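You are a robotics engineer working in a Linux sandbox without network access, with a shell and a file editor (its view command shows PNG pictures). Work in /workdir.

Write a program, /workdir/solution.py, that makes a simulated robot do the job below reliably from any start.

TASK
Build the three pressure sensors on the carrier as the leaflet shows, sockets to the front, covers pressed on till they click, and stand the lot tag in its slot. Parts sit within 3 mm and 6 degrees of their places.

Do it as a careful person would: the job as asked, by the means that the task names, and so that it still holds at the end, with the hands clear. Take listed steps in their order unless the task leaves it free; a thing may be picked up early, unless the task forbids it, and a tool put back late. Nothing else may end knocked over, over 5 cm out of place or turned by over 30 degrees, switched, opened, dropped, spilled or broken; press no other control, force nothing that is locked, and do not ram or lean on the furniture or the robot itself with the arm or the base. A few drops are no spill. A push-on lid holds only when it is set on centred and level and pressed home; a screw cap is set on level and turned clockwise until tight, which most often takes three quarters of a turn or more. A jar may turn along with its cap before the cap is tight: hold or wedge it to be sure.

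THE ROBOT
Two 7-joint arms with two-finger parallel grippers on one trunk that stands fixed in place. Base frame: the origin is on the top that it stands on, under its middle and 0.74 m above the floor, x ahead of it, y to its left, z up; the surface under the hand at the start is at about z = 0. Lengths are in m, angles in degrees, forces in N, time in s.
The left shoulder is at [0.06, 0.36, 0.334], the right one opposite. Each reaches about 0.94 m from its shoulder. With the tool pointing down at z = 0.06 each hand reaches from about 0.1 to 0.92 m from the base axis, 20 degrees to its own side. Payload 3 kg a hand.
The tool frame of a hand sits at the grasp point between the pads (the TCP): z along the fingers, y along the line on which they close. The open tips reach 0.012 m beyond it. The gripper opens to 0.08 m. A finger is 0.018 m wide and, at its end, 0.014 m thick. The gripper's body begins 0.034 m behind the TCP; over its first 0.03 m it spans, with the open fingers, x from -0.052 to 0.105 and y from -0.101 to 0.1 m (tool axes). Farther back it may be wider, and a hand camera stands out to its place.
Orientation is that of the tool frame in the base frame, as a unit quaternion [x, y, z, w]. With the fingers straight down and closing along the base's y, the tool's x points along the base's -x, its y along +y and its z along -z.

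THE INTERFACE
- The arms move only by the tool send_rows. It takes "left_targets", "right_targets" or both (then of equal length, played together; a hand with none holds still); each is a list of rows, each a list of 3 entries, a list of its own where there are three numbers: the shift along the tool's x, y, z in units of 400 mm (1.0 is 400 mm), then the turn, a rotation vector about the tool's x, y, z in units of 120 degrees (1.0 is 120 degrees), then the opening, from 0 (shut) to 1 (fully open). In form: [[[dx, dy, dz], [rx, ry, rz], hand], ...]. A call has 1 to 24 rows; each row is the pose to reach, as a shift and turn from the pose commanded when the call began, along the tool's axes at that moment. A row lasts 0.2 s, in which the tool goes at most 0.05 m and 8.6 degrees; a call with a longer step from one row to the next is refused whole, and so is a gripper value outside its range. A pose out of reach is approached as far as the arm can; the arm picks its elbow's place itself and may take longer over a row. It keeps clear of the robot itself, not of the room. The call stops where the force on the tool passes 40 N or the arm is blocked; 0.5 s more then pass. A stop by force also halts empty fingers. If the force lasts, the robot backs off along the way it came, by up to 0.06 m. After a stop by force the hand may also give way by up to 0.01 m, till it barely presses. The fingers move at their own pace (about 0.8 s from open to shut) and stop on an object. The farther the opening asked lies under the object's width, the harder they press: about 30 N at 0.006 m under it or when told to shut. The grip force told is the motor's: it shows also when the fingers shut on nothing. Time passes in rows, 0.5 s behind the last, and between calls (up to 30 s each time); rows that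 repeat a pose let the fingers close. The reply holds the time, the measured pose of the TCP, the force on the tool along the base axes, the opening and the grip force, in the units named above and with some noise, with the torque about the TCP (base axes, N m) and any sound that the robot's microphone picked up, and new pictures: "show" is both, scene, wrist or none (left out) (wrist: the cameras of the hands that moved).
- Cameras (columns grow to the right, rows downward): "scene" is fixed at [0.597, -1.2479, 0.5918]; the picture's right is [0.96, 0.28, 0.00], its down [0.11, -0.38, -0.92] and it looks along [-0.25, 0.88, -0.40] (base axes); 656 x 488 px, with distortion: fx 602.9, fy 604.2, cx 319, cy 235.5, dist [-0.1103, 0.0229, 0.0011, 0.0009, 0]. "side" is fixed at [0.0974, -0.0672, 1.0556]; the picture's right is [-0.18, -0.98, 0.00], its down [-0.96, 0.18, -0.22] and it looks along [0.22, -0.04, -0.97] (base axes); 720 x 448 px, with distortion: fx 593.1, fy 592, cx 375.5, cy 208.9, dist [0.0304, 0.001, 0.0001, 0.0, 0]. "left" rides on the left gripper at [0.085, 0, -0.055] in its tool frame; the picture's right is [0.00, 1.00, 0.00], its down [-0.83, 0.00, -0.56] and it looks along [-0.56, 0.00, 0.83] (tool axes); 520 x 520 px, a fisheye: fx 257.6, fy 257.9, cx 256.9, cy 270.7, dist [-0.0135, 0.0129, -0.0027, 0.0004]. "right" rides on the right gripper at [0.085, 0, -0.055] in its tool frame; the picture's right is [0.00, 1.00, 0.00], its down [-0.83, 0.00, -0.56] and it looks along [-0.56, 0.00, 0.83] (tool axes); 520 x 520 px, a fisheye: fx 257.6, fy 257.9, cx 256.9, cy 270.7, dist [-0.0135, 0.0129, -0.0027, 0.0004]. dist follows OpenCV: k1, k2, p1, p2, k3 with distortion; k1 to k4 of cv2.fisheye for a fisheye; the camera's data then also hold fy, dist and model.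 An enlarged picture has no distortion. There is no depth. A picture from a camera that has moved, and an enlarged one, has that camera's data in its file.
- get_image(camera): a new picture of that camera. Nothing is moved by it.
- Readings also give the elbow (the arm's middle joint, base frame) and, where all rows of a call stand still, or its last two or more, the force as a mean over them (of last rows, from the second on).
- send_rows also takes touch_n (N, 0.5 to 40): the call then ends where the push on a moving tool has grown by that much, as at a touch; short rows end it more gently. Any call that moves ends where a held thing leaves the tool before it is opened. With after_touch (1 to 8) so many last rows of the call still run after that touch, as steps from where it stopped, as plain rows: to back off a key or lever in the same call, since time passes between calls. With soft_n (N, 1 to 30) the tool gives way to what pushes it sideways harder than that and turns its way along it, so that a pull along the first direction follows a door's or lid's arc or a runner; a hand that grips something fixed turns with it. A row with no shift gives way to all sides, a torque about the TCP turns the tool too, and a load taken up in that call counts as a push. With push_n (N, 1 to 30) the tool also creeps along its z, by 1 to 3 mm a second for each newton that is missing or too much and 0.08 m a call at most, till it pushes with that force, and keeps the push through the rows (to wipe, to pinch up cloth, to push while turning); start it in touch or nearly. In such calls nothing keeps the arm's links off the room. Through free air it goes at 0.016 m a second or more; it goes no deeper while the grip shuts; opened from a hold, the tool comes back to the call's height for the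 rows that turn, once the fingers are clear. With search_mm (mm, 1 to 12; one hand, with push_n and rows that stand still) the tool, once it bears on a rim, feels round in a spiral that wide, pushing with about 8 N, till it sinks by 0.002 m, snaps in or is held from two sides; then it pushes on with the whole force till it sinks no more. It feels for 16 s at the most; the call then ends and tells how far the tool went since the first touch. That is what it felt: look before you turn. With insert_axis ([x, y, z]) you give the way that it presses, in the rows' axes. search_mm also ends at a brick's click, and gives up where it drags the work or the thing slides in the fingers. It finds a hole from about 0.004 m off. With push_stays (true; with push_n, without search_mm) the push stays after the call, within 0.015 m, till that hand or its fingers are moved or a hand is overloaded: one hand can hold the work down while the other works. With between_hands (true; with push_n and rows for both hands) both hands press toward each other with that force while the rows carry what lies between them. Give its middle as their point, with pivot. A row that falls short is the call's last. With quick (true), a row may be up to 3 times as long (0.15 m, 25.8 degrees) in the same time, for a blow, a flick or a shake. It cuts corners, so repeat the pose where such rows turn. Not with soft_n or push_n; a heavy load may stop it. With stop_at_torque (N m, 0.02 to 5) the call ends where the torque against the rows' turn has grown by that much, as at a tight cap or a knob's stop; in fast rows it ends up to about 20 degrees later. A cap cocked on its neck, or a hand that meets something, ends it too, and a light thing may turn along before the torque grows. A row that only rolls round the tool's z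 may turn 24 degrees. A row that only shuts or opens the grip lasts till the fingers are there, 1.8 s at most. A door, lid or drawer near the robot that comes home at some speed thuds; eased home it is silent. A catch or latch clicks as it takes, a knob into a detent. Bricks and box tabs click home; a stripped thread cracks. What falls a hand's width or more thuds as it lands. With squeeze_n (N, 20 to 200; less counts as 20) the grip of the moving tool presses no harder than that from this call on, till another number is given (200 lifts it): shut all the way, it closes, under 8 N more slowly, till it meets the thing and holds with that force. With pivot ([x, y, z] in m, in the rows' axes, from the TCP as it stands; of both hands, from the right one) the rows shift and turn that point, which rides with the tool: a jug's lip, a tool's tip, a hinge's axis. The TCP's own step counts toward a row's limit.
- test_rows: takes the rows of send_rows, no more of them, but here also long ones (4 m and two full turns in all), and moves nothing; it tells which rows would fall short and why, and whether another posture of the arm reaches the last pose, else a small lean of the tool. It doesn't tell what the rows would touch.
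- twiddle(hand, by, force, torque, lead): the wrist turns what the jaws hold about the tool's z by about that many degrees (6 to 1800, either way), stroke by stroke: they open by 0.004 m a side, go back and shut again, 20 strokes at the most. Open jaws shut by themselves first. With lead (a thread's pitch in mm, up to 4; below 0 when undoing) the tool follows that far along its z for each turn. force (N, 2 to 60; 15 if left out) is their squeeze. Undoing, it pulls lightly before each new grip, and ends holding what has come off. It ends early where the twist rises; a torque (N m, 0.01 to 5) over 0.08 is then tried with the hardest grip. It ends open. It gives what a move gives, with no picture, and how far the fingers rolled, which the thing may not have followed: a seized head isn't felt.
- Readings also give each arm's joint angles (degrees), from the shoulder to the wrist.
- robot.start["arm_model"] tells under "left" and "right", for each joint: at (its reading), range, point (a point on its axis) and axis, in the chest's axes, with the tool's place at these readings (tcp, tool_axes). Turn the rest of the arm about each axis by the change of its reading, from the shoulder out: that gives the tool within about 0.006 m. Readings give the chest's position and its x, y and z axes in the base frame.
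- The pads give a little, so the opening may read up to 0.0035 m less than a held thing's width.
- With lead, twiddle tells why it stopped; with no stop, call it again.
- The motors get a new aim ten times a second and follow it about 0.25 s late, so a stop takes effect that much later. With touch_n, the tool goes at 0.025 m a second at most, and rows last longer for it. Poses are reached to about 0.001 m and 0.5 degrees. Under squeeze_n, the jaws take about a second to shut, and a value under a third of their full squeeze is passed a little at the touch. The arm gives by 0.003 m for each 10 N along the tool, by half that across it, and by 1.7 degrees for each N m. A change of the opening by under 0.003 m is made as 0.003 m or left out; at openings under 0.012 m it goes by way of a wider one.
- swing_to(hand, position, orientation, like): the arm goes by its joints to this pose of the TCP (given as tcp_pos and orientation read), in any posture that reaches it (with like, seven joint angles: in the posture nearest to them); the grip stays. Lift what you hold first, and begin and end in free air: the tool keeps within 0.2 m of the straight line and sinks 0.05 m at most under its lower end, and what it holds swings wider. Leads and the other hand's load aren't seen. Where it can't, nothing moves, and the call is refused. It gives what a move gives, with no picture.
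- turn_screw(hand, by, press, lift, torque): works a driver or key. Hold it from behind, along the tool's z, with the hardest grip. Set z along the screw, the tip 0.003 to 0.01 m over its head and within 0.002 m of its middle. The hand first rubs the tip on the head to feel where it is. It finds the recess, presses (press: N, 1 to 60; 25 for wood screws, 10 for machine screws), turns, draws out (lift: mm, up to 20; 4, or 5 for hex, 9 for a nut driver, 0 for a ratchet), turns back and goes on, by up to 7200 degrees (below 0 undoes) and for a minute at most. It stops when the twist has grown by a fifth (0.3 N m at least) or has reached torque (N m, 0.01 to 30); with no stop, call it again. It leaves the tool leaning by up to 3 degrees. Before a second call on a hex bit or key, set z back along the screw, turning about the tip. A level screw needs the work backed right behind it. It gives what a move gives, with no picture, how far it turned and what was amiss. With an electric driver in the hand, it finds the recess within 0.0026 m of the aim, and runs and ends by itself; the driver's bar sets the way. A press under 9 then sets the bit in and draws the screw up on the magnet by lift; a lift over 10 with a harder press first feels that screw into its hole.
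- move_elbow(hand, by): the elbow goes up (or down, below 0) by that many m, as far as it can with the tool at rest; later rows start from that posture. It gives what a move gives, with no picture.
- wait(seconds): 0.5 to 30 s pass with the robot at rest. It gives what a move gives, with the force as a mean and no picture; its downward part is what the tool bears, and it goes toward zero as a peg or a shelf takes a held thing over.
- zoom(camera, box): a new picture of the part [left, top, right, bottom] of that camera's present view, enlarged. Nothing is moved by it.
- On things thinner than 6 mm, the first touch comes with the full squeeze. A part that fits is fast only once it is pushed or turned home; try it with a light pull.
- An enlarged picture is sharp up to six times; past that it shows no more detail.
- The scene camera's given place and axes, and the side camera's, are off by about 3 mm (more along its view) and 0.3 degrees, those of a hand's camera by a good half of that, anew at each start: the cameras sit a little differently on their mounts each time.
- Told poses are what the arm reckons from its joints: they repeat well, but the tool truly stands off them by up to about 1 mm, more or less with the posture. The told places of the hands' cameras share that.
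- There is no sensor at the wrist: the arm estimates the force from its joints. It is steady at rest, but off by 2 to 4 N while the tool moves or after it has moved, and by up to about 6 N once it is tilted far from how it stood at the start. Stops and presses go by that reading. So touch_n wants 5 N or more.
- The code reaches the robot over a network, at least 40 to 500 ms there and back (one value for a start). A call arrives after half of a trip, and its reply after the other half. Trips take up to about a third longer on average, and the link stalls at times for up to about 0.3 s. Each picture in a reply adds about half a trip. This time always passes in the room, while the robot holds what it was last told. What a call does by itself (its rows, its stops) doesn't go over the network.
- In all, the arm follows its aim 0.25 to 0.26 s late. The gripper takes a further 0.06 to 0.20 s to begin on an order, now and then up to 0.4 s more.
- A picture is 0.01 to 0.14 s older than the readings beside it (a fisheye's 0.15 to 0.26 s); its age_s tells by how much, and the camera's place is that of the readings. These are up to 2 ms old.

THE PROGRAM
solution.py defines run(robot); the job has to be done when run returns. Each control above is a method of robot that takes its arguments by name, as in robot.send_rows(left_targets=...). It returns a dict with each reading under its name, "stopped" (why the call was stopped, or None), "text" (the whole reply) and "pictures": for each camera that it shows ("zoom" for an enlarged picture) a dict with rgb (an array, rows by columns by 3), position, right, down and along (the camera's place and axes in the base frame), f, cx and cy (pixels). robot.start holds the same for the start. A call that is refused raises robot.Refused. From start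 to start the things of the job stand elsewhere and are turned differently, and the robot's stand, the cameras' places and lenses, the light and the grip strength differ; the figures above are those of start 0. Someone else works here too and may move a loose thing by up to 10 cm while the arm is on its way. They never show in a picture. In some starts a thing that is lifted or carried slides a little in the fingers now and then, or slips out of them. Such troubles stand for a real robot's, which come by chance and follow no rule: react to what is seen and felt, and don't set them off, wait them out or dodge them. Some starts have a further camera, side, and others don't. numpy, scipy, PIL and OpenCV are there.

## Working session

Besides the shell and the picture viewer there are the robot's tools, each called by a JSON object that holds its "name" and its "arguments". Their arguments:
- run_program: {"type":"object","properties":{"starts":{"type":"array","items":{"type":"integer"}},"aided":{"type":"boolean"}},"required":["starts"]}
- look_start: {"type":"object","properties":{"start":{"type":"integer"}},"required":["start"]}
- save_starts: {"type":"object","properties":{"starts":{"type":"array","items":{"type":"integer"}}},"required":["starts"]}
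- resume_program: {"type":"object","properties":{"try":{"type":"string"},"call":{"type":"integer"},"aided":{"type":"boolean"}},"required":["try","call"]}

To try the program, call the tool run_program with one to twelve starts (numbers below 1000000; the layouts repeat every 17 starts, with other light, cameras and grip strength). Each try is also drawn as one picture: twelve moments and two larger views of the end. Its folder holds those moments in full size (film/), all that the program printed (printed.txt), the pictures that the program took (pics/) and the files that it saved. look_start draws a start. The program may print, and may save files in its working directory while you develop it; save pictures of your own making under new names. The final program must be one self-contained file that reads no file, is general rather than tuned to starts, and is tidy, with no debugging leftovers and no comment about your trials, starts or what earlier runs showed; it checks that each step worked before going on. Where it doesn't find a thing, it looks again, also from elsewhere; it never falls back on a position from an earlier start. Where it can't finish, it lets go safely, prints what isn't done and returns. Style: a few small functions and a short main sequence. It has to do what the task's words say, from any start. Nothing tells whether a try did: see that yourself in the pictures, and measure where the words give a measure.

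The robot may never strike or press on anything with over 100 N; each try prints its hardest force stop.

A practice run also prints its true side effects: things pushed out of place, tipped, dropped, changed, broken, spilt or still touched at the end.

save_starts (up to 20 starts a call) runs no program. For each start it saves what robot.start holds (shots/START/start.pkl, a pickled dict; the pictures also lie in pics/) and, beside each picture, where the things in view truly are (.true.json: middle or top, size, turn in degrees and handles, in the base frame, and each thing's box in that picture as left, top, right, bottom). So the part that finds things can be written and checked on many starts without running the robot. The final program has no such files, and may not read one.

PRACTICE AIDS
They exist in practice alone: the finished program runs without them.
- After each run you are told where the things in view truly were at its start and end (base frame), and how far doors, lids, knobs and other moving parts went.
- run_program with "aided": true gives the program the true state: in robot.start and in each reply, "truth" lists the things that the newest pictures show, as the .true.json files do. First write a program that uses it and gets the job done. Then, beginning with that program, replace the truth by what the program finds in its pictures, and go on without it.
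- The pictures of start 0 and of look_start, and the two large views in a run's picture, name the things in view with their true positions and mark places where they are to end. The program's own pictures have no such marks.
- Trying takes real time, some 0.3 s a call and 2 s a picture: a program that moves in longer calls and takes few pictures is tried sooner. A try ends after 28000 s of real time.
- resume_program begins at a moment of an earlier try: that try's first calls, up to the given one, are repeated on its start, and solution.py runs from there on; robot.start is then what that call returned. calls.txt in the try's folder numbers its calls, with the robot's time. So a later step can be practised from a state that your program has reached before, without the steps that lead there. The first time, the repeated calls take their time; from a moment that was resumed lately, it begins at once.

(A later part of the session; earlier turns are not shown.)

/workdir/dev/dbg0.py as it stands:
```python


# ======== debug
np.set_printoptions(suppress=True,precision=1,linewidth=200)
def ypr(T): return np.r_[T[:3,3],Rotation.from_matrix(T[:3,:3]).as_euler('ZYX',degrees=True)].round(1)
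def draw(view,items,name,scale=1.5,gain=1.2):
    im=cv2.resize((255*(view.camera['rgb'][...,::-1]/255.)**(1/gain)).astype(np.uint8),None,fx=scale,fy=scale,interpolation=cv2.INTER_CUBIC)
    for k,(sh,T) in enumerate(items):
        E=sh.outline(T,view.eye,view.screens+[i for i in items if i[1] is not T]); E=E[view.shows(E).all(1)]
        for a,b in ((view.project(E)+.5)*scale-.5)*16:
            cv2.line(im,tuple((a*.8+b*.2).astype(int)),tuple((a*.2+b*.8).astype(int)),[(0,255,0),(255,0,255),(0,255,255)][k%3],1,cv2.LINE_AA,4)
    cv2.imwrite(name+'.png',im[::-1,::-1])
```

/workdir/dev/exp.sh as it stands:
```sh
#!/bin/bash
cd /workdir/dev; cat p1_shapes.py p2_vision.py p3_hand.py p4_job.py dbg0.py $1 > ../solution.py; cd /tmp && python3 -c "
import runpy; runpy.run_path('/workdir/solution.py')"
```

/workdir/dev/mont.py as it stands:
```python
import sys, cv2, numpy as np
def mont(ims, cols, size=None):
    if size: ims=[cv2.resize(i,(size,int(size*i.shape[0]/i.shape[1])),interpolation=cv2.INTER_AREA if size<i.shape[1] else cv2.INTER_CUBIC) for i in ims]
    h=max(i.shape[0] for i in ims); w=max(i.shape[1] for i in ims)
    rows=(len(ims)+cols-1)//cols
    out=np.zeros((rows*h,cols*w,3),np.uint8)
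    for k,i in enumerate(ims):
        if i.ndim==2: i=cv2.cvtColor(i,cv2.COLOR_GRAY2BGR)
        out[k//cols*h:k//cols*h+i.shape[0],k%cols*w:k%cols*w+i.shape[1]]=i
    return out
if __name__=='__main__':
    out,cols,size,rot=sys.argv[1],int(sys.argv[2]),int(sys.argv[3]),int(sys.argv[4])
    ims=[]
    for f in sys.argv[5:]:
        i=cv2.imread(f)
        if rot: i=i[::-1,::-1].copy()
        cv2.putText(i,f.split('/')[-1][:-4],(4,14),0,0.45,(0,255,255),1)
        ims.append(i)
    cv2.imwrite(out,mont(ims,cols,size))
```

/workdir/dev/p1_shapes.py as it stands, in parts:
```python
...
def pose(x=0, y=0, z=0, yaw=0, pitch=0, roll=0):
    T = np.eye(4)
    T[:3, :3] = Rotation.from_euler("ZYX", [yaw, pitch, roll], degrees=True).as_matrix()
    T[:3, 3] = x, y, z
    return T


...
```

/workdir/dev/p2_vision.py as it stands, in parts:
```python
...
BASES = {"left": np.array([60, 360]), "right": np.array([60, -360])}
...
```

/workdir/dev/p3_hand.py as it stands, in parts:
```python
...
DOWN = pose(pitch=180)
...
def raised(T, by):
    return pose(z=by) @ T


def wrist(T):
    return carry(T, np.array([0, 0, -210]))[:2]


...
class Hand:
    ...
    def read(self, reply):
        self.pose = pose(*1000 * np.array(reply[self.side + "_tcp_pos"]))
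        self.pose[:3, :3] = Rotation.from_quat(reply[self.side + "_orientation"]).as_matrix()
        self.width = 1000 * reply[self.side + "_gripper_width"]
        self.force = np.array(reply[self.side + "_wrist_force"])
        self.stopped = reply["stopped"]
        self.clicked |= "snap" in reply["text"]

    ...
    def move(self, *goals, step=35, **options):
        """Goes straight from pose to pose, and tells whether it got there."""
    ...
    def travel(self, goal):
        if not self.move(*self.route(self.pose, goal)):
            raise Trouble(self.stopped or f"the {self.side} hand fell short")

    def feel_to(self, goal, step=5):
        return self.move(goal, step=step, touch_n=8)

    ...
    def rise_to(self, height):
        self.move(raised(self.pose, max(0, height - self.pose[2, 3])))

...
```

View /workdir/v/a.png

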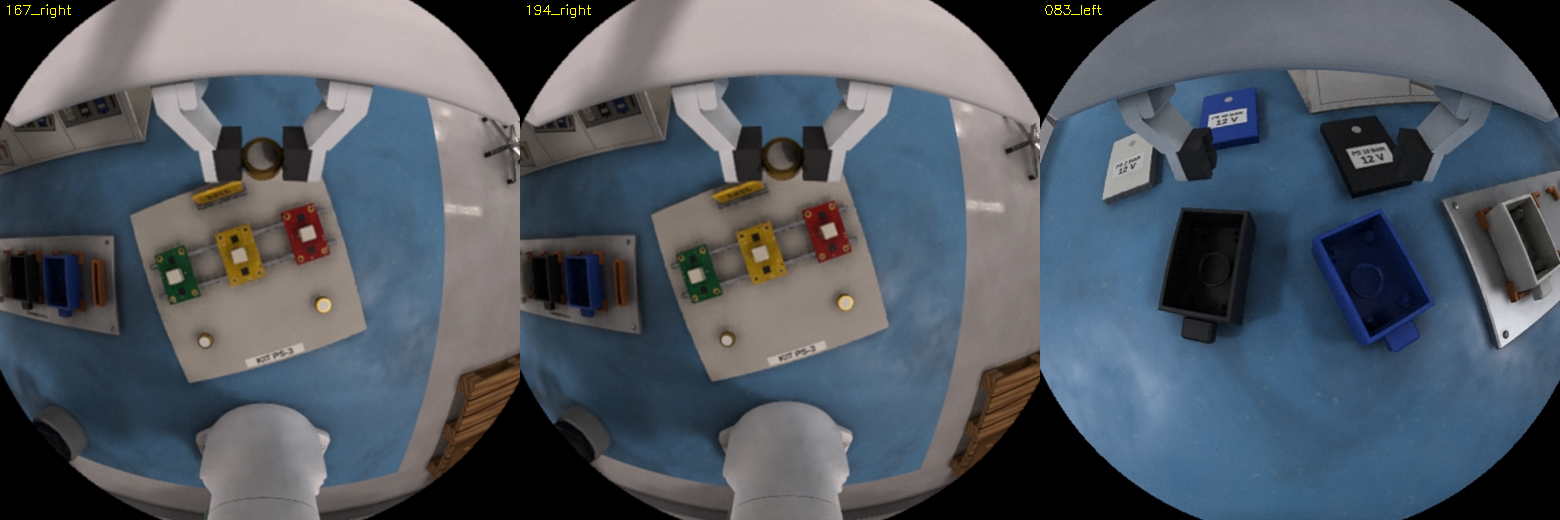

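{"name": "run_program", "arguments": {"starts": [2], "aided": true}}

```text
start 2: the program ran to its end; ended at 640 s after 429 calls; force stops 0; side effects: none; picture: runs/022_start2/film.png
truly, at the start (base frame, m): lot tag middle [0.341, -0.326, 0.027], turned -89.0 degrees; white sensor housing middle [0.211, 0.295, 0.014], turned -100.0 degrees; pressure cell middle [0.192, -0.258, 0.01], turned -89.0 degrees; red sensor board middle [0.275, -0.401, 0.02], turned -89.0 degrees; black sensor housing middle [0.212, 0.382, 0.014], turned -115.0 degrees; pressure cell middle [0.193, -0.328, 0.01], turned -89.0 degrees; green sensor board middle [0.273, -0.253, 0.02], turned -89.0 degrees; blue sensor housing middle [0.201, 0.206, 0.014], turned -116.0 degrees; pressure cell middle [0.194, -0.398, 0.01], turned -89.0 degrees; yellow sensor board middle [0.274, -0.327, 0.02], turned -89.0 degrees; white sensor cover middle [0.516, 0.383, 0.005], turned -94.0 degrees; black sensor cover middle [0.407, 0.154, 0.005], turned -82.0 degrees; blue sensor cover middle [0.4, 0.257, 0.005], turned -115.0 degrees; leaflet middle [0.588, 0.029, 0.133], turned -88.0 degrees; sensor parts holder middle [0.251, -0.327, 0.008], turned -89.0 degrees
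truly, at the end (base frame, m): lot tag middle [0.285, -0.154, 0.029], turned 0.0 degrees; white sensor housing middle [0.278, 0.085, 0.022], turned -90.0 degrees; pressure cell middle [0.285, -0.004, 0.016], turned -89.0 degrees; red sensor board middle [0.285, 0.085, 0.028], turned -91.0 degrees; black sensor housing middle [0.278, -0.005, 0.022], turned -90.0 degrees; pressure cell middle [0.286, 0.085, 0.016], turned -65.0 degrees; green sensor board middle [0.285, -0.005, 0.028], turned -90.0 degrees; blue sensor housing middle [0.278, -0.095, 0.022], turned -90.0 degrees; pressure cell middle [0.284, -0.094, 0.016], turned -109.0 degrees; yellow sensor board middle [0.284, -0.095, 0.028], turned -90.0 degrees; white sensor cover middle [0.285, 0.085, 0.034], turned -90.0 degrees; black sensor cover middle [0.285, -0.005, 0.034], turned -90.0 degrees; blue sensor cover middle [0.285, -0.095, 0.034], turned -90.0 degrees; sensor parts holder middle [0.251, -0.327, 0.008], turned -89.0 degrees
white housing: the hand met something on its way down
```

```bash
cd /workdir; python3 dev/mont.py v/a.png 3 520 0 runs/021_start3/d138_host.png runs/021_start3/d153_seat.png runs/021_start3/d163_find.png $(ls runs/021_start4/d4[34]*_host.png | tail -1) runs/021_start4/d444_find.png runs/021_start4/d451_find.png; sed -n '1,85p' runs/022_start2/trace.txt | sed 's/  */ /g' | cut -c1-150
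```

```text
1s c1 send l [557 -36 349 0 0 0] wr 635 elbow [187 264 619] side 4 [35 15 4 97 -1 69 39] [-1. -0. -1.] 
2s c2 send r [ 339 -528 350 0 0 0] wr 325 elbow [ -66 -280 625] side 2 [-32 -42 0 154 0 68 -32] [ 2. 2. -2.] 
4s c3 send r [ 370 -370 250 0 10 0] wr 346 elbow [ -26 -297 643] side 59 [-20 -32 20 160 11 62 -11] [ 1. 1. -3.] 
10s c6 send l [370 350 250 0 10 0] wr 346 elbow [-27 416 643] side 54 [ 19 -32 -18 160 -10 62 10] [-1. 0. 0.] 
14s c9 send l [372 0 249 0 10 0] wr 502 elbow [106 308 653] side -2 [ 41 -2 6 133 9 57 42] [0. 2. 0.] 
31s c12 send r [ 350 -520 250 0 0 0] wr 332 elbow [ -25 -305 644] side 6 [-31 -33 2 163 2 50 -31] [-1. 1. -0.] 
32s c13 send l [287 -7 77 0 0 0] wr 431 elbow [149 241 625] side 13 [ 48 13 8 150 -6 18 63] [-1. 0. 0.] 
37s c16 send l [287 -6 77 -90 0 0] wr 430 elbow [168 252 623] side 35 [ 33 14 22 150 -17 18 -20] [-0. -0. 1.] 
43s c19 send l [352 519 250 0 0 0] wr 331 elbow [-37 326 644] side 17 [-23 -33 -6 163 -4 49 -25] [-1. 0. 0.] 
48s c20 send r [290 -5 78 -1 0 0] wr 423 elbow [ 196 -281 619] side -72 [ 10 16 41 150 -32 21 81] [ 0. -1. -1.] 
53s c23 send r [286 -4 80 90 0 0] wr 421 elbow [ 237 -316 604] side -126 [ -9 24 58 148 -50 27 3] [ 1. -0. -2.] 
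59s c26 send r [ 354 -520 250 0 0 0] wr 334 elbow [-116 -546 534] side -248 [-150 58 120 159 -51 71 11] [ 2. -1. -1.] 
60s c27 move l [352 520 250 0 0 0] wr 332 elbow [-36 328 644] side 18 [-23 -33 -6 163 -4 49 -25] [-1. -0. 1.] 
64s c29 send l [249 286 82 -10 25 0] wr 291 elbow [115 423 649] side 76 [ 71 -15 -61 174 -17 40 19] [1. 0. 1.] 
67s c32 send l [248 289 76 -10 25 0] wr 287 elbow [124 436 645] side 91 [ 79 -16 -72 174 -23 39 23] [-1. -0. 1.] 
69s c33 send l [242 289 38 -10 25 0] wr 282 elbow [178 402 635] side 76 [ 124 -12 -116 173 -23 29 22] [0. 1. 1.] 
72s c35 send l [243 290 90 -10 25 0] wr 283 elbow [108 501 625] side 149 [ 77 -27 -75 174 -36 48 33] [-1. 0. -0.] 
73s c36 send l [243 290 90 -10 25 0] wr 283 elbow [109 501 624] side 149 [ 77 -27 -75 174 -36 48 32] [-0. 0. 0.] 
75s c39 move l [243 290 90 -10 25 0] wr 283 elbow [109 501 624] side 149 [ 77 -27 -75 174 -36 48 32] [-0. 0. 0.] 
77s c42 send l [251 288 82 -9 35 0] wr 322 elbow [158 464 627] side 127 [ 98 -21 -91 166 -24 53 26] [-0. 1. 2.] 
80s c45 send l [251 288 76 -10 35 0] wr 324 elbow [165 461 626] side 126 [102 -21 -96 166 -24 52 25] [-0. 1. 1.] 
83s c46 send l [239 291 25 -10 35 0] wr 311 elbow [224 469 594] side 151 [ 126 -27 -125 165 -36 44 32] [-1. 1. -0.] 
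85s c47 send l [239 290 25 -10 35 0] wr 312 elbow [224 468 594] side 152 [ 127 -27 -125 165 -36 44 33] [0. 0. 1.] 
86s c48 send l [250 289 81 -10 35 0] wr 321 elbow [156 467 626] side 130 [ 97 -22 -91 167 -25 53 26] [0. 0. 1.] 
88s c49 send l [306 86 81 0 35 0] wr 458 elbow [282 402 570] side 166 [ 150 -36 -117 143 -14 52 49] [-1. -0. -0.] 
90s c52 send l [306 85 81 0 36 0] wr 460 elbow [284 402 568] side 168 [ 150 -36 -117 143 -14 52 49] [-0. -0. -0.] 
93s c53 send l [307 84 43 0 35 0] wr 460 elbow [312 404 538] side 186 [ 154 -42 -123 141 -22 48 53] [-1. -0. 1.] 
95s c54 send l [307 85 33 0 35 1] wr 460 elbow [322 411 523] side 198 [ 154 -46 -124 140 -26 49 56] [-1. 0. 3.] STOP
96s c55 send l [307 85 33 0 35 1] wr 460 elbow [322 409 523] side 197 [ 154 -46 -124 140 -26 49 56] [-0. 0. 2.] 
98s c56 send l [306 85 80 0 35 1] wr 460 elbow [295 422 550] side 192 [ 147 -41 -114 142 -21 54 55] [ 0. 1. -0.] 
100s c59 move l [306 85 81 0 35 1] wr 460 elbow [253 353 596] side 111 [ 162 -26 -126 143 0 51 39] [1. 1. 1.] 
104s c61 send l [246 366 81 -25 25 0] wr 267 elbow [ 6 120 550] side -244 [122 46 -88 174 58 57 -56] [-1. 1. 2.] 
108s c65 send l [243 276 81 -25 25 0] wr 289 elbow [-47 142 552] side -242 [136 46 -88 170 59 63 -41] [1. 1. 0.] 
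110s c68 send l [243 277 76 -25 25 0] wr 290 elbow [-40 139 553] side -242 [134 45 -86 169 60 62 -41] [-0. 1. 2.] 
113s c69 send l [235 281 24 -25 25 0] wr 280 elbow [ 2 109 535] side -251 [120 45 -67 167 71 55 -47] [-2. 1. 1.] 
115s c70 send l [235 281 24 -25 25 0] wr 280 elbow [ 2 109 535] side -251 [120 45 -67 167 71 55 -47] [-1. 0. 1.] 
116s c71 send l [243 277 81 -25 25 0] wr 289 elbow [-44 144 556] side -240 [136 45 -88 170 58 63 -41] [-1. 0. 0.] 
119s c72 send l [307 -5 80 0 25 0] wr 496 elbow [ 3 98 520] side -219 [119 49 -70 131 67 76 3] [-1. 1. 1.] 
121s c75 send l [307 -5 80 0 25 0] wr 495 elbow [ 1 97 520] side -220 [120 49 -70 132 68 76 3] [-2. 1. 0.] 
123s c76 send l [306 -6 43 0 25 0] wr 497 elbow [ 9 83 501] side -222 [116 52 -64 130 71 73 1] [-0. -0. -1.] 
126s c77 send l [307 -5 32 0 25 0] wr 496 elbow [ 12 78 493] side -225 [115 53 -63 130 72 73 0] [-1. 1. 0.] STOP
128s c78 send l [307 -5 32 0 25 0] wr 496 elbow [ 12 78 493] side -225 [115 53 -63 130 72 73 0] [-0. 1. 0.] 
129s c79 send l [307 -4 80 0 25 0] wr 495 elbow [ 2 99 522] side -218 [119 48 -70 132 67 76 3] [ 1. 1. -0.] 
132s c82 move l [307 -5 81 0 25 0] wr 497 elbow [144 201 607] side -45 [ 71 19 -20 135 34 49 23] [-1. 0. 0.] 
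136s c84 send l [234 192 79 -26 15 0] wr 293 elbow [ 71 308 656] side -31 [ 12 -8 35 174 21 28 1] [-0. 0. 0.] 
139s c87 send l [231 192 75 -26 15 0] wr 292 elbow [ 74 303 655] side -33 [ 8 -7 41 174 22 28 0] [0. 1. 0.] 
141s c88 send l [228 195 23 -25 15 0] wr 287 elbow [184 300 630] side 35 [ 10 11 26 172 -8 12 20] [-1. 1. 0.] 
143s c89 send l [228 195 24 -25 15 0] wr 287 elbow [182 299 630] side 34 [ 10 11 27 173 -7 12 19] [-1. 0. 1.] 
144s c90 send l [232 192 80 -25 15 0] wr 292 elbow [ 58 299 655] side -46 [ 3 -10 46 174 27 30 -3] [-1. 1. -0.] 
147s c91 send l [308 -95 77 0 15 0] wr 546 elbow [239 234 577] side 79 [ 22 29 35 128 -6 37 60] [-0. 0. -0.] 
149s c94 send l [308 -95 79 -1 15 0] wr 545 elbow [238 236 578] side 79 [ 22 29 35 128 -6 37 60] [-1. 1. 0.] 
152s c95 send l [308 -95 43 0 15 0] wr 545 elbow [254 222 558] side 84 [ 25 34 32 127 -9 33 61] [-0. 0. 0.] 
154s c96 send l [308 -95 32 0 15 0] wr 546 elbow [258 216 551] side 85 [ 26 35 31 126 -10 32 61] [-1. 1. 1.] STOP
155s c97 send l [308 -95 32 -1 15 0] wr 546 elbow [258 216 551] side 85 [ 26 35 31 126 -10 32 61] [-0. 0. 1.] 
156s c98 send l [308 -95 80 -1 15 0] wr 545 elbow [235 235 579] side 77 [ 23 29 35 128 -6 37 60] [-1. 0. 0.] 
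163s c101 send l [347 519 252 0 0 0] wr 328 elbow [-35 312 642] side 4 [-28 -34 -2 164 -1 50 -28] [ 0. 0. -0.] 
164s c102 move r [ 354 -519 251 0 0 0] wr 335 elbow [ -98 -471 597] side -173 [-163 45 132 160 -37 59 0] [ 1. -0. -1.] 
170s c117 send r [ 212 -332 74 -25 48 0] wr 296 elbow [ 122 -529 605] side -159 [-96 27 76 169 -18 56 32] [-2. 0. -1.] 
172s c120 send r [ 207 -334 70 -25 48 0] wr 291 elbow [ 122 -528 607] side -157 [-96 26 74 169 -19 55 32] [ 2. 1. -1.] 
175s c121 send r [ 196 -327 24 -25 48 0] wr 279 elbow [ 172 -553 571] side -179 [-76 33 51 168 -29 46 36] [ 1. -0. -3.] 
176s c122 send r [ 196 -328 24 -25 48 0] wr 279 elbow [ 172 -553 571] side -178 [-76 33 51 168 -29 46 36] [ 1. -0. -2.] 
177s c123 send r [ 208 -333 75 -25 48 0] wr 291 elbow [ 119 -520 611] side -150 [-98 25 77 170 -17 55 31] [1. 2. 0.] 
180s c125 send r [ 407 -372 73 0 48 0] wr 504 elbow [ 249 -532 538] side -167 [-58 42 54 129 -30 82 24] [-0. 1. -0.] 
181s c126 send r [ 407 -372 75 0 48 1] wr 503 elbow [ 246 -533 539] side -168 [-58 42 55 129 -29 82 24] [ 2. 0. -2.] 
184s c127 send r [ 406 -372 26 0 48 0] wr 502 elbow [ 269 -542 507] side -177 [-54 48 49 127 -34 78 26] [ 1. 1. -0.] 
186s c128 send r [ 408 -372 18 0 48 0] wr 503 elbow [ 273 -542 501] side -177 [-53 49 48 126 -34 78 26] [ 1. 1. -1.] STOP
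188s c129 send r [ 407 -372 18 1 48 1] wr 503 elbow [ 273 -543 501] side -177 [-53 49 48 126 -34 77 26] [ 0. 0. -2.] 
189s c130 send r [ 407 -372 74 0 48 1] wr 503 elbow [ 247 -532 540] side -167 [-58 41 55 129 -29 81 24] [ 3. 2. -2.] 
190s c131 move r [ 408 -372 74 0 48 0] wr 504 elbow [ 260 -417 585] side -53 [-25 26 22 130 -10 74 7] [ 1. 1. -1.] 
196s c133 send r [ 404 -372 72 90 0 0] wr 343 elbow [ 167 -383 642] side -19 [-32 5 26 165 -12 10 -83] [-1. 1. -2.] 
198s c136 send r [ 406 -372 68 90 0 0] wr 345 elbow [ 173 -386 638] side -22 [-30 7 24 165 -16 10 -81] [-2. -1. -2.] 
201s c137 send r [ 406 -372 16 90 0 0] wr 345 elbow [ 238 -399 605] side -33 [-13 19 2 159 -41 1 -60] [ 1. 1. -3.] 
202s c138 send r [ 406 -372 16 90 0 0] wr 345 elbow [ 238 -399 605] side -33 [-13 19 2 159 -41 1 -60] [ 1. 1. -3.] 
203s c139 send r [ 406 -371 73 90 0 0] wr 344 elbow [ 166 -387 642] side -23 [-37 6 31 165 -15 10 -81] [ 0. 1. -2.] 
207s c140 send r [285 85 71 90 0 0] wr 500 elbow [ 219 -233 589] side -85 [ 26 26 34 135 -33 27 -4] [ 3. -0. -2.] 
209s c143 send r [286 86 72 90 0 0] wr 499 elbow [ 220 -235 590] side -85 [ 25 26 34 135 -32 27 -5] [ 0. -0. -2.] 
211s c144 send r [286 86 35 90 0 0] wr 497 elbow [ 235 -215 569] side -90 [ 30 31 28 134 -38 23 0] [ 0. -0. 0.] 
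214s c145 send r [285 86 28 90 0 0] wr 497 elbow [ 237 -211 564] side -90 [ 31 32 27 133 -39 22 2] [-0. -1. -0.] STOP
215s c146 send r [285 86 28 90 0 0] wr 497 elbow [ 237 -211 564] side -90 [ 31 32 27 133 -39 22 2] [ 1. -0. -1.] 
216s c147 send r [285 85 72 90 0 0] wr 496 elbow [ 217 -233 591] side -83 [ 26 25 34 136 -32 26 -4] [ 1. -0. -2.] 
219s c150 move r [285 86 72 90 0 0] wr 497 elbow [ 199 -223 595] side -62 [ 34 23 26 136 -25 24 -9] [ 1. -1. -2.] 
224s c152 send r [ 206 -259 74 0 34 0] wr 283 elbow [ 109 -326 654] side 14 [ 7 -5 20 173 22 45 5] [ 3. 2. -0.] 
226s c155 send r [ 205 -258 67 0 35 0] wr 284 elbow [ 122 -324 653] side 10 [ 7 -2 20 173 23 44 5] [ 3. 3. -2.] 
229s c156 send r [ 194 -258 24 0 35 0] wr 274 elbow [ 191 -315 630] side -7 [ 7 11 19 172 23 31 4] [ 1. -0. 0.] 
230s c157 send r [ 194 -258 23 0 35 0] wr 274 elbow [ 192 -315 630] side -7 [ 7 11 19 172 23 31 4] [ 1. -0. 0.] ls: cannot access 'runs/021_start4/d4[34]*_host.png': No such file or directory
```

View /workdir/v/a.png

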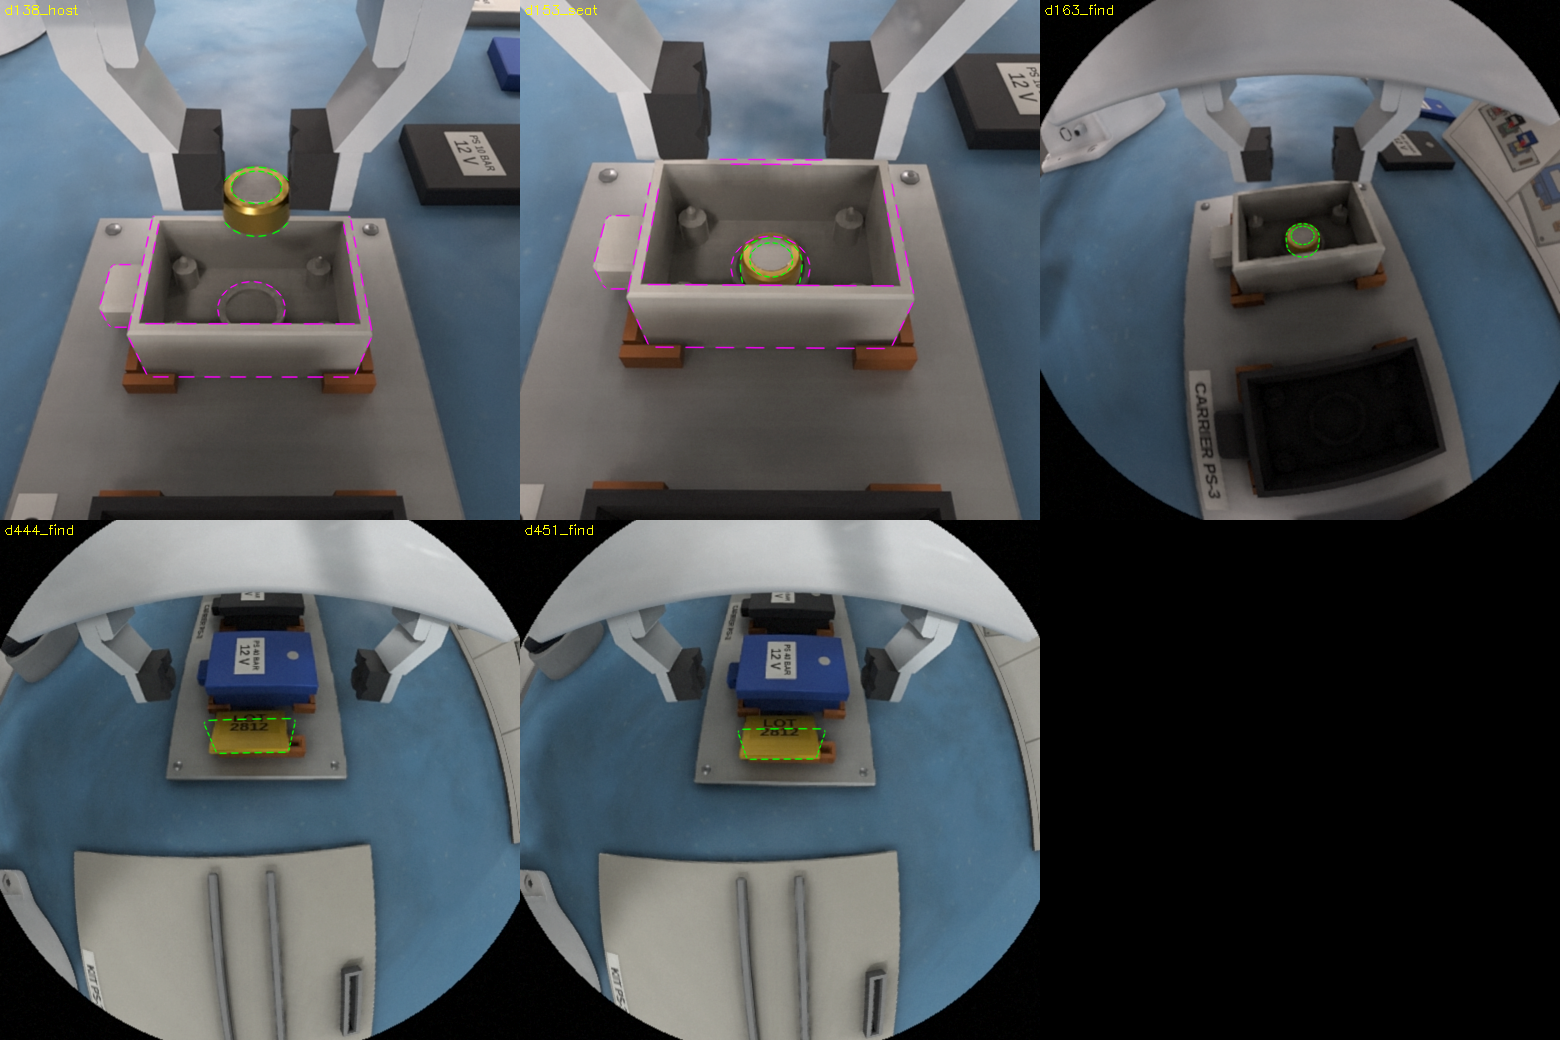

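```bash
cd /workdir; awk '{print}' runs/022_start2/trace.txt | sed 's/  */ /g; s/\[ /[/g' | sed -n '86,400p' | grep -v STOP | awk 'NR%3==0' | cut -c1-130 | tail -45; cat > dev/e13.py <<'E'

def run(robot):
    robot.start['pictures']={'left':None,'right':None}
    left,right = Hand(robot, "left"),Hand(robot, "right")
    def rep(tag,h,r):
        h.read(r); side=h.side
        w=wrist(h.pose)-BASES[side]; e=1000*np.array(r[side+'_elbow']); d=e[:2]-BASES[side]
        print(tag,round(r['time'],1),ypr(h.pose@DOWN).round().astype(int),'wr',int(norm(w)),'elbow',e.astype(int),'side',int((w[0]*d[1]-w[1]*d[0])/norm(w)),np.round(r[side+'_joint angles']).astype(int),r['stopped'])
    def swing(h,T):
        w=wrist(T)-BASES[h.side]; a=-h.outward*np.degrees(np.arctan2(w[1],w[0]))
        try:
            r=robot.swing_to(hand=h.side,position=(T[:3,3]/1000).tolist(),orientation=Rotation.from_matrix(T[:3,:3]).as_quat().tolist(),like=[a,-10,0,140,0,70,a]); rep('swing',h,r)
            print([l for l in r['text'].split('\n') if not l.startswith(('left_','right_','chest','time'))])
        except robot.Refused as e: print('refused',e)
    rep('0',left,robot.wait(seconds=.5))
    left.rise_to(330); rep('up',left,robot.wait(seconds=.5))
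    swing(left,pose(370,520,330,pitch=10)@DOWN)
    rep('0',right,robot.wait(seconds=.5))
    right.rise_to(330)
    for T in (pose(400,-400,72,90),pose(340,-380,72,90),pose(310,-380,72,90),pose(285,-254,95,90),pose(285,-254,95,90,20),pose(285,-195,72,90)):
        swing(right,pose(370,T[1,3],330,pitch=10)@DOWN)
        right.travel(T@DOWN); rep(' hover',right,robot.wait(seconds=.5))
        if T[0,3]>290:
            right.feel_to(raised(T,-40)@DOWN); rep(' low',right,robot.wait(seconds=.5)); right.move(T@DOWN)
            right.travel(pose(285,-95,72,90)@DOWN); rep(' goal',right,robot.wait(seconds=.5))
        right.rise_to(330); rep(' up',right,robot.wait(seconds=.5))
E
dev/exp.sh e13.py
```

```text
331s c225 send r [282 -401 70 1 20 0] wr 297 elbow [116 -387 654] side -19 [22 -5 -34 173 -13 32 1] [0. 0. -2.] 
336s c228 send r [282 -400 75 1 20 0] wr 297 elbow [104 -395 655] side -29 [27 -7 -40 173 -16 33 2] [1. 0. -4.] 
341s c232 send r [340 -500 37 0 20 1] wr 377 elbow [217 -364 619] side 55 [16 16 -36 158 7 28 -26] [-0. 3. 0.] 
349s c236 move r [341 -501 74 0 20 0] wr 378 elbow [167 -379 641] side 22 [21 6 -44 159 -5 35 -18] [1. 2. -1.] 
359s c242 send r [342 -499 16 90 0 0] wr 315 elbow [229 -408 609] side 31 [-18 18 4 163 50 -1 -154] [1. -1. -0.] 
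368s c245 send r [288 87 70 90 0 0] wr 500 elbow [-31 -120 536] side 190 [127 43 -59 132 62 42 -68] [1. 0. -1.] 
377s c251 send r [285 86 37 90 -1 0] wr 497 elbow [-27 -106 520] side 192 [123 46 -54 130 67 39 -72] [0. -0. 0.] 
386s c257 send r [279 -254 74 1 20 0] wr 310 elbow [128 -368 653] side -31 [77 -7 -58 171 2 32 18] [1. 1. -2.] 
392s c262 send r [273 -252 31 1 20 0] wr 305 elbow [140 -243 628] side 79 [80 13 -46 167 45 29 -12] [-0. -0. 1.] 
396s c266 send r [419 -260 75 0 20 0] wr 442 elbow [173 -230 611] side 100 [72 21 -54 146 32 47 -10] [1. 0. -1.] 
404s c270 send r [419 -260 74 0 20 0] wr 442 elbow [172 -231 611] side 100 [71 21 -53 146 31 46 -10] [-0. -1. -1.] 
413s c276 send r [420 -259 67 90 0 0] wr 374 elbow [181 -316 633] side 9 [25 9 -8 160 5 11 -77] [1. -1. -1.] 
418s c279 send r [420 -259 73 90 0 0] wr 373 elbow [175 -318 636] side 7 [25 7 -8 160 3 12 -77] [1. 0. -2.] 
425s c284 send r [284 -4 57 90 1 0] wr 422 elbow [147 -222 618] side -1 [57 15 0 151 -2 14 -30] [2. 0. -2.] 
433s c290 move r [284 -5 72 90 0 0] wr 420 elbow [140 -237 626] side -2 [56 12 2 152 -2 16 -30] [0. 0. -2.] 
442s c296 send r [275 -326 32 1 20 0] wr 289 elbow [172 -327 639] side 18 [28 6 -16 172 14 22 -4] [3. 1. 0.] 
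447s c300 send r [420 -325 74 0 20 0] wr 433 elbow [195 -319 629] side 29 [30 12 -24 149 10 41 -3] [0. 1. -1.] 
456s c304 send r [420 -324 19 0 20 0] wr 434 elbow [241 -296 598] side 48 [27 22 -19 147 18 34 -9] [0. -1. -1.] 
463s c308 send r [420 -324 73 90 0 0] wr 362 elbow [174 -336 639] side 12 [22 6 -14 162 9 12 -91] [2. -0. -2.] 
470s c313 send r [420 -323 16 90 0 0] wr 361 elbow [239 -320 603] side 21 [14 20 -3 159 21 2 -100] [1. -1. 0.] 
476s c318 send r [285 -94 72 90 1 0] wr 350 elbow [130 -275 641] side 0 [54 5 -4 164 -2 11 -38] [2. -0. -3.] 
484s c322 send r [284 -94 71 90 0 0] wr 348 elbow [127 -273 641] side 3 [56 5 -6 165 0 10 -40] [2. -0. -2.] 
494s c328 send l [516 380 70 -4 0 0] wr 456 elbow [225 385 614] side 17 [-13 16 9 145 -8 19 -1] [-1. 0. 1.] 
501s c333 send l [516 382 14 -4 0 0] wr 458 elbow [272 390 580] side 19 [-10 26 5 142 -11 12 1] [-2. 1. 0.] 
508s c338 send l [285 85 69 0 0 0] wr 355 elbow [150 282 638] side 20 [26 7 22 163 -12 11 60] [-0. 1. -0.] 
514s c342 send l [287 86 69 0 0 0] wr 355 elbow [150 283 638] side 21 [25 7 22 163 -13 11 59] [0. 1. 0.] 
520s c347 send l [287 86 58 0 0 0] wr 355 elbow [165 276 632] side 27 [28 10 17 162 -20 9 65] [-1. 1. 1.] 
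526s c351 send l [286 86 51 0 0 0] wr 356 elbow [172 271 628] side 29 [29 12 16 162 -22 8 66] [-6. 4. 19.] 
530s c355 send l [408 153 70 8 0 0] wr 405 elbow [194 310 628] side 25 [11 12 17 154 -13 15 48] [-2. 1. 0.] 
537s c360 send l [408 154 14 8 0 0] wr 404 elbow [243 285 594] side 28 [20 23 6 151 -22 6 56] [-1. 0. 1.] 
542s c365 send l [287 -4 70 0 0 0] wr 429 elbow [173 249 620] side 38 [34 15 21 150 -19 17 72] [-0. 1. 0.] 
549s c369 send l [286 -5 69 0 0 0] wr 428 elbow [173 249 620] side 38 [34 15 21 150 -19 17 72] [-0. 0. 1.] 
554s c374 send l [286 -5 58 0 0 0] wr 427 elbow [181 242 612] side 40 [35 17 19 149 -21 15 73] [-1. 1. 1.] 
560s c378 send l [288 -5 52 0 0 0] wr 429 elbow [186 238 610] side 42 [36 18 18 149 -22 15 74] [-4. 2. 17.] 
564s c381 move l [286 -4 95 0 0 0] wr 428 elbow [151 265 633] side 27 [30 10 25 151 -12 21 67] [-0. 1. 0.] 
572s c387 send l [401 258 14 -25 0 0] wr 356 elbow [241 324 604] side 17 [10 20 2 160 -19 1 6] [-1. 1. 0.] 
578s c390 send l [284 -94 71 0 0 -1] wr 503 elbow [180 208 597] side 39 [44 22 17 136 -15 23 74] [-1. 1. -0.] 
585s c396 send l [286 -94 44 0 0 0] wr 505 elbow [191 191 581] side 42 [47 26 14 134 -18 20 76] [-2. 1. 1.] 
590s c401 send l [287 -94 83 0 0 0] wr 506 elbow [175 213 602] side 37 [44 21 17 136 -14 25 73] [-1. 1. 0.] 
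596s c405 send l [287 -96 52 0 0 0] wr 509 elbow [187 194 585] side 40 [46 26 15 134 -16 22 75] [-2. 1. 10.] 
600s c408 send l [286 -95 96 0 0 0] wr 507 elbow [167 219 607] side 34 [44 19 18 136 -13 27 73] [0. 1. -0.] 
612s c412 send r [339 -328 94 -6 0 0] wr 281 elbow [10 -121 551] side 243 [-58 -46 90 170 80 47 -38] [1. 0. -1.] 
619s c417 send r [341 -325 44 1 0 0] wr 282 elbow [64 -103 536] side 253 [-73 -46 108 165 94 43 -53] [-0. -2. -2.] 
626s c422 send r [285 -154 94 90 -1 0] wr 302 elbow [-68 -197 586] side 206 [-28 -37 91 166 75 39 -97] [1. 0. -1.] 
634s c426 send r [285 -154 94 90 -1 1] wr 303 elbow [-56 -202 593] side 195 [-29 -34 90 166 73 38 -96] [-0. -2. -3.] 
```

{"name": "resume_program", "arguments": {"try": "022_start2", "call": 56, "aided": true}}

```text
start 2: the program ran to its end; ended at 213 s after 51 calls; force stops 0; side effects: none; picture: runs/023_start2/film.png
truly, at the start (base frame, m): lot tag middle [0.341, -0.326, 0.027], turned -89.0 degrees; white sensor housing middle [0.211, 0.295, 0.014], turned -100.0 degrees; pressure cell middle [0.192, -0.258, 0.01], turned -89.0 degrees; red sensor board middle [0.275, -0.401, 0.02], turned -89.0 degrees; black sensor housing middle [0.212, 0.382, 0.014], turned -115.0 degrees; pressure cell middle [0.193, -0.328, 0.01], turned -89.0 degrees; green sensor board middle [0.273, -0.253, 0.02], turned -89.0 degrees; blue sensor housing middle [0.201, 0.206, 0.014], turned -116.0 degrees; pressure cell middle [0.194, -0.398, 0.01], turned -89.0 degrees; yellow sensor board middle [0.274, -0.327, 0.02], turned -89.0 degrees; white sensor cover middle [0.516, 0.383, 0.005], turned -94.0 degrees; black sensor cover middle [0.407, 0.154, 0.005], turned -82.0 degrees; blue sensor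 cover middle [0.4, 0.257, 0.005], turned -115.0 degrees; leaflet middle [0.588, 0.029, 0.133], turned -88.0 degrees; sensor parts holder middle [0.251, -0.327, 0.008], turned -89.0 degrees
truly, at the end (base frame, m): lot tag middle [0.341, -0.326, 0.027], turned -89.0 degrees; white sensor housing middle [0.278, 0.085, 0.022], turned -90.0 degrees; pressure cell middle [0.192, -0.258, 0.01], turned -89.0 degrees; red sensor board middle [0.275, -0.401, 0.02], turned -89.0 degrees; black sensor housing middle [0.212, 0.382, 0.014], turned -115.0 degrees; pressure cell middle [0.193, -0.328, 0.01], turned -89.0 degrees; green sensor board middle [0.273, -0.253, 0.02], turned -89.0 degrees; blue sensor housing middle [0.201, 0.206, 0.014], turned -116.0 degrees; pressure cell middle [0.194, -0.398, 0.01], turned -89.0 degrees; yellow sensor board middle [0.274, -0.327, 0.02], turned -89.0 degrees; white sensor cover middle [0.516, 0.383, 0.005], turned -94.0 degrees; black sensor cover middle [0.407, 0.154, 0.005], turned -82.0 degrees; blue sensor cover middle [0.4, 0.257, 0.005], turned -115.0 degrees; sensor parts holder middle [0.251, -0.327, 0.008], turned -89.0 degrees; leaflet middle [0.588, 0.029, 0.133], turned -88.0 degrees
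90   0   0] wr 346 elbow [ -29 -441  636] side 14 [ 45 -36   4 153   3  63 -42] None
swing 133.6 [ 370 -380  329    0   10    0] wr 347 elbow [ -63 -353  636] side 0 [ -3 -37   0 152  -1  75  -3] None
['head pan, tilt: [-3.6, 65.4]']
 hover 140.3 [ 341 -380   72   90    0    0] wr 280 elbow [  81 -115  549] side 245 [ -76  -45   98  168   86   44 -149] None
 low 144.1 [ 340 -380   32   90    0    0] wr 280 elbow [ 121 -103  527] side 260 [ -87  -47  112  164   97   43 -156] None
 goal 149.4 [286 -95  72  90   0   0] wr 346 elbow [ -80 -157  548] side 238 [-36 -44 104 157  80  43 -93] None
 up 152.9 [287 -94 330  90   0   0] wr 348 elbow [-169 -248  538] side 247 [-12 -60  51 150  43  80 -78] None
swing 155.5 [ 370 -380  330    0   10    0] wr 346 elbow [ -62 -352  636] side 0 [ -3 -37   0 152  -1  75  -3] None
['head pan, tilt: [-3.6, 65.4]']
 hover 162.4 [ 310 -381   72   90    0    0] wr 251 elbow [  56 -122  557] side 236 [ -69  -43   96  173   88   43 -148] None
 low 166.1 [ 309 -380   32   90    0    0] wr 250 elbow [ 102 -105  534] side 257 [ -82  -45  112  169  101   42 -156] None
 goal 171.6 [285 -95  73  90   0  -1] wr 345 elbow [ -82 -159  548] side 238 [-36 -44 104 158  80  43 -93] None
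 up 175.0 [286 -96 329  90   0  -1] wr 346 elbow [-169 -250  539] side 246 [-11 -60  51 150  43  80 -78] None
swing 178.1 [ 370 -254  330    0   10    0] wr 362 elbow [ -41 -390  643] side 0 [ 17 -34   0 150   3  74  16] None
['head pan, tilt: [-3.6, 65.4]']
 hover 185.0 [ 293 -255   95   90    0    0] wr 256 elbow [-107 -146  517] side 262 [ -34  -55   90  174   85   55 -117] None
 up 187.5 [ 294 -254  105   90    0    0] wr 257 elbow [-153 -127  414] side 300 [ -32  -75   92  174   90   75 -116] None
swing 191.4 [ 370 -254  330    0   10    0] wr 362 elbow [ -42 -390  643] side 0 [ 17 -34   0 150   3  74  16] None
['head pan, tilt: [-3.6, 65.4]']
 hover 196.9 [ 284 -254   94   90   20    0] wr 287 elbow [  89 -365  658] side -22 [ 45 -11 -17 174 -40  34 -25] None
 up 200.2 [ 283 -254  330   90   20    0] wr 286 elbow [ -18 -548  588] side -98 [ 60 -53 -19 159 -27  89 -35] None
swing 202.5 [ 370 -195  330    0   10    0] wr 384 elbow [ -14 -393  650] side 1 [ 25 -29   0 146   5  72  24] None
['head pan, tilt: [-3.6, 65.4]']
 hover 209.4 [ 286 -195   72   90    0    0] wr 278 elbow [ -68 -166  563] side 232 [ -36  -41   98  168   85   41 -108] None
 up 212.8 [ 286 -195  330   90    0    0] wr 278 elbow [-191 -238  503] side 246 [-15 -69  41 159  38  85 -91] None
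```

```bash
cd /workdir; ls; ls dev; cat dev/build.sh; wc -l dev/p*.py dev/dbg*.py; ls runs | tail -20
```

```text
dev
pics
runs
shots
solution.py
start0
v
base.py
build.sh
bundle.py
core0.py
dbg0.py
dbg1.py
e1.py
e10.py
e11.py
e12.py
e13.py
e2.py
e3.py
e4.py
e5.py
e6.py
e7.py
e8.py
e9.py
exp.sh
m2.py
m3.py
m4.py
meas.py
mont.py
off.py
old
p1_shapes.py
p2_vision.py
p3_hand.py
p4_job.py
t1.py
t2.py
t3.py
t4.py
t5.py
t6.py
t7.py
t8.py
t9.py
truth.py
#!/bin/bash
cd /workdir/dev
if [ "$1" = final ]; then cat p1_shapes.py p2_vision.py p3_hand.py p4_job.py > ../solution.py
else cat p1_shapes.py p2_vision.py p3_hand.py p4_job.py dbg0.py dbg1.py $1 > ../solution.py; fi
cd /tmp && python3 -c "
import runpy; runpy.run_path('/workdir/solution.py')"
  150 dev/p1_shapes.py
  129 dev/p2_vision.py
  113 dev/p3_hand.py
  416 dev/p4_job.py
   12 dev/dbg0.py
   65 dev/dbg1.py
  885 total
010_start0
011_start0
012_start0
013_start0
014_start0
015_start0
016_start1
016_start2
016_start3
016_start4
017_start2
018_start4
019_start2
020_start0
021_start2
021_start3
021_start4
021_start6
022_start2
023_start2
```

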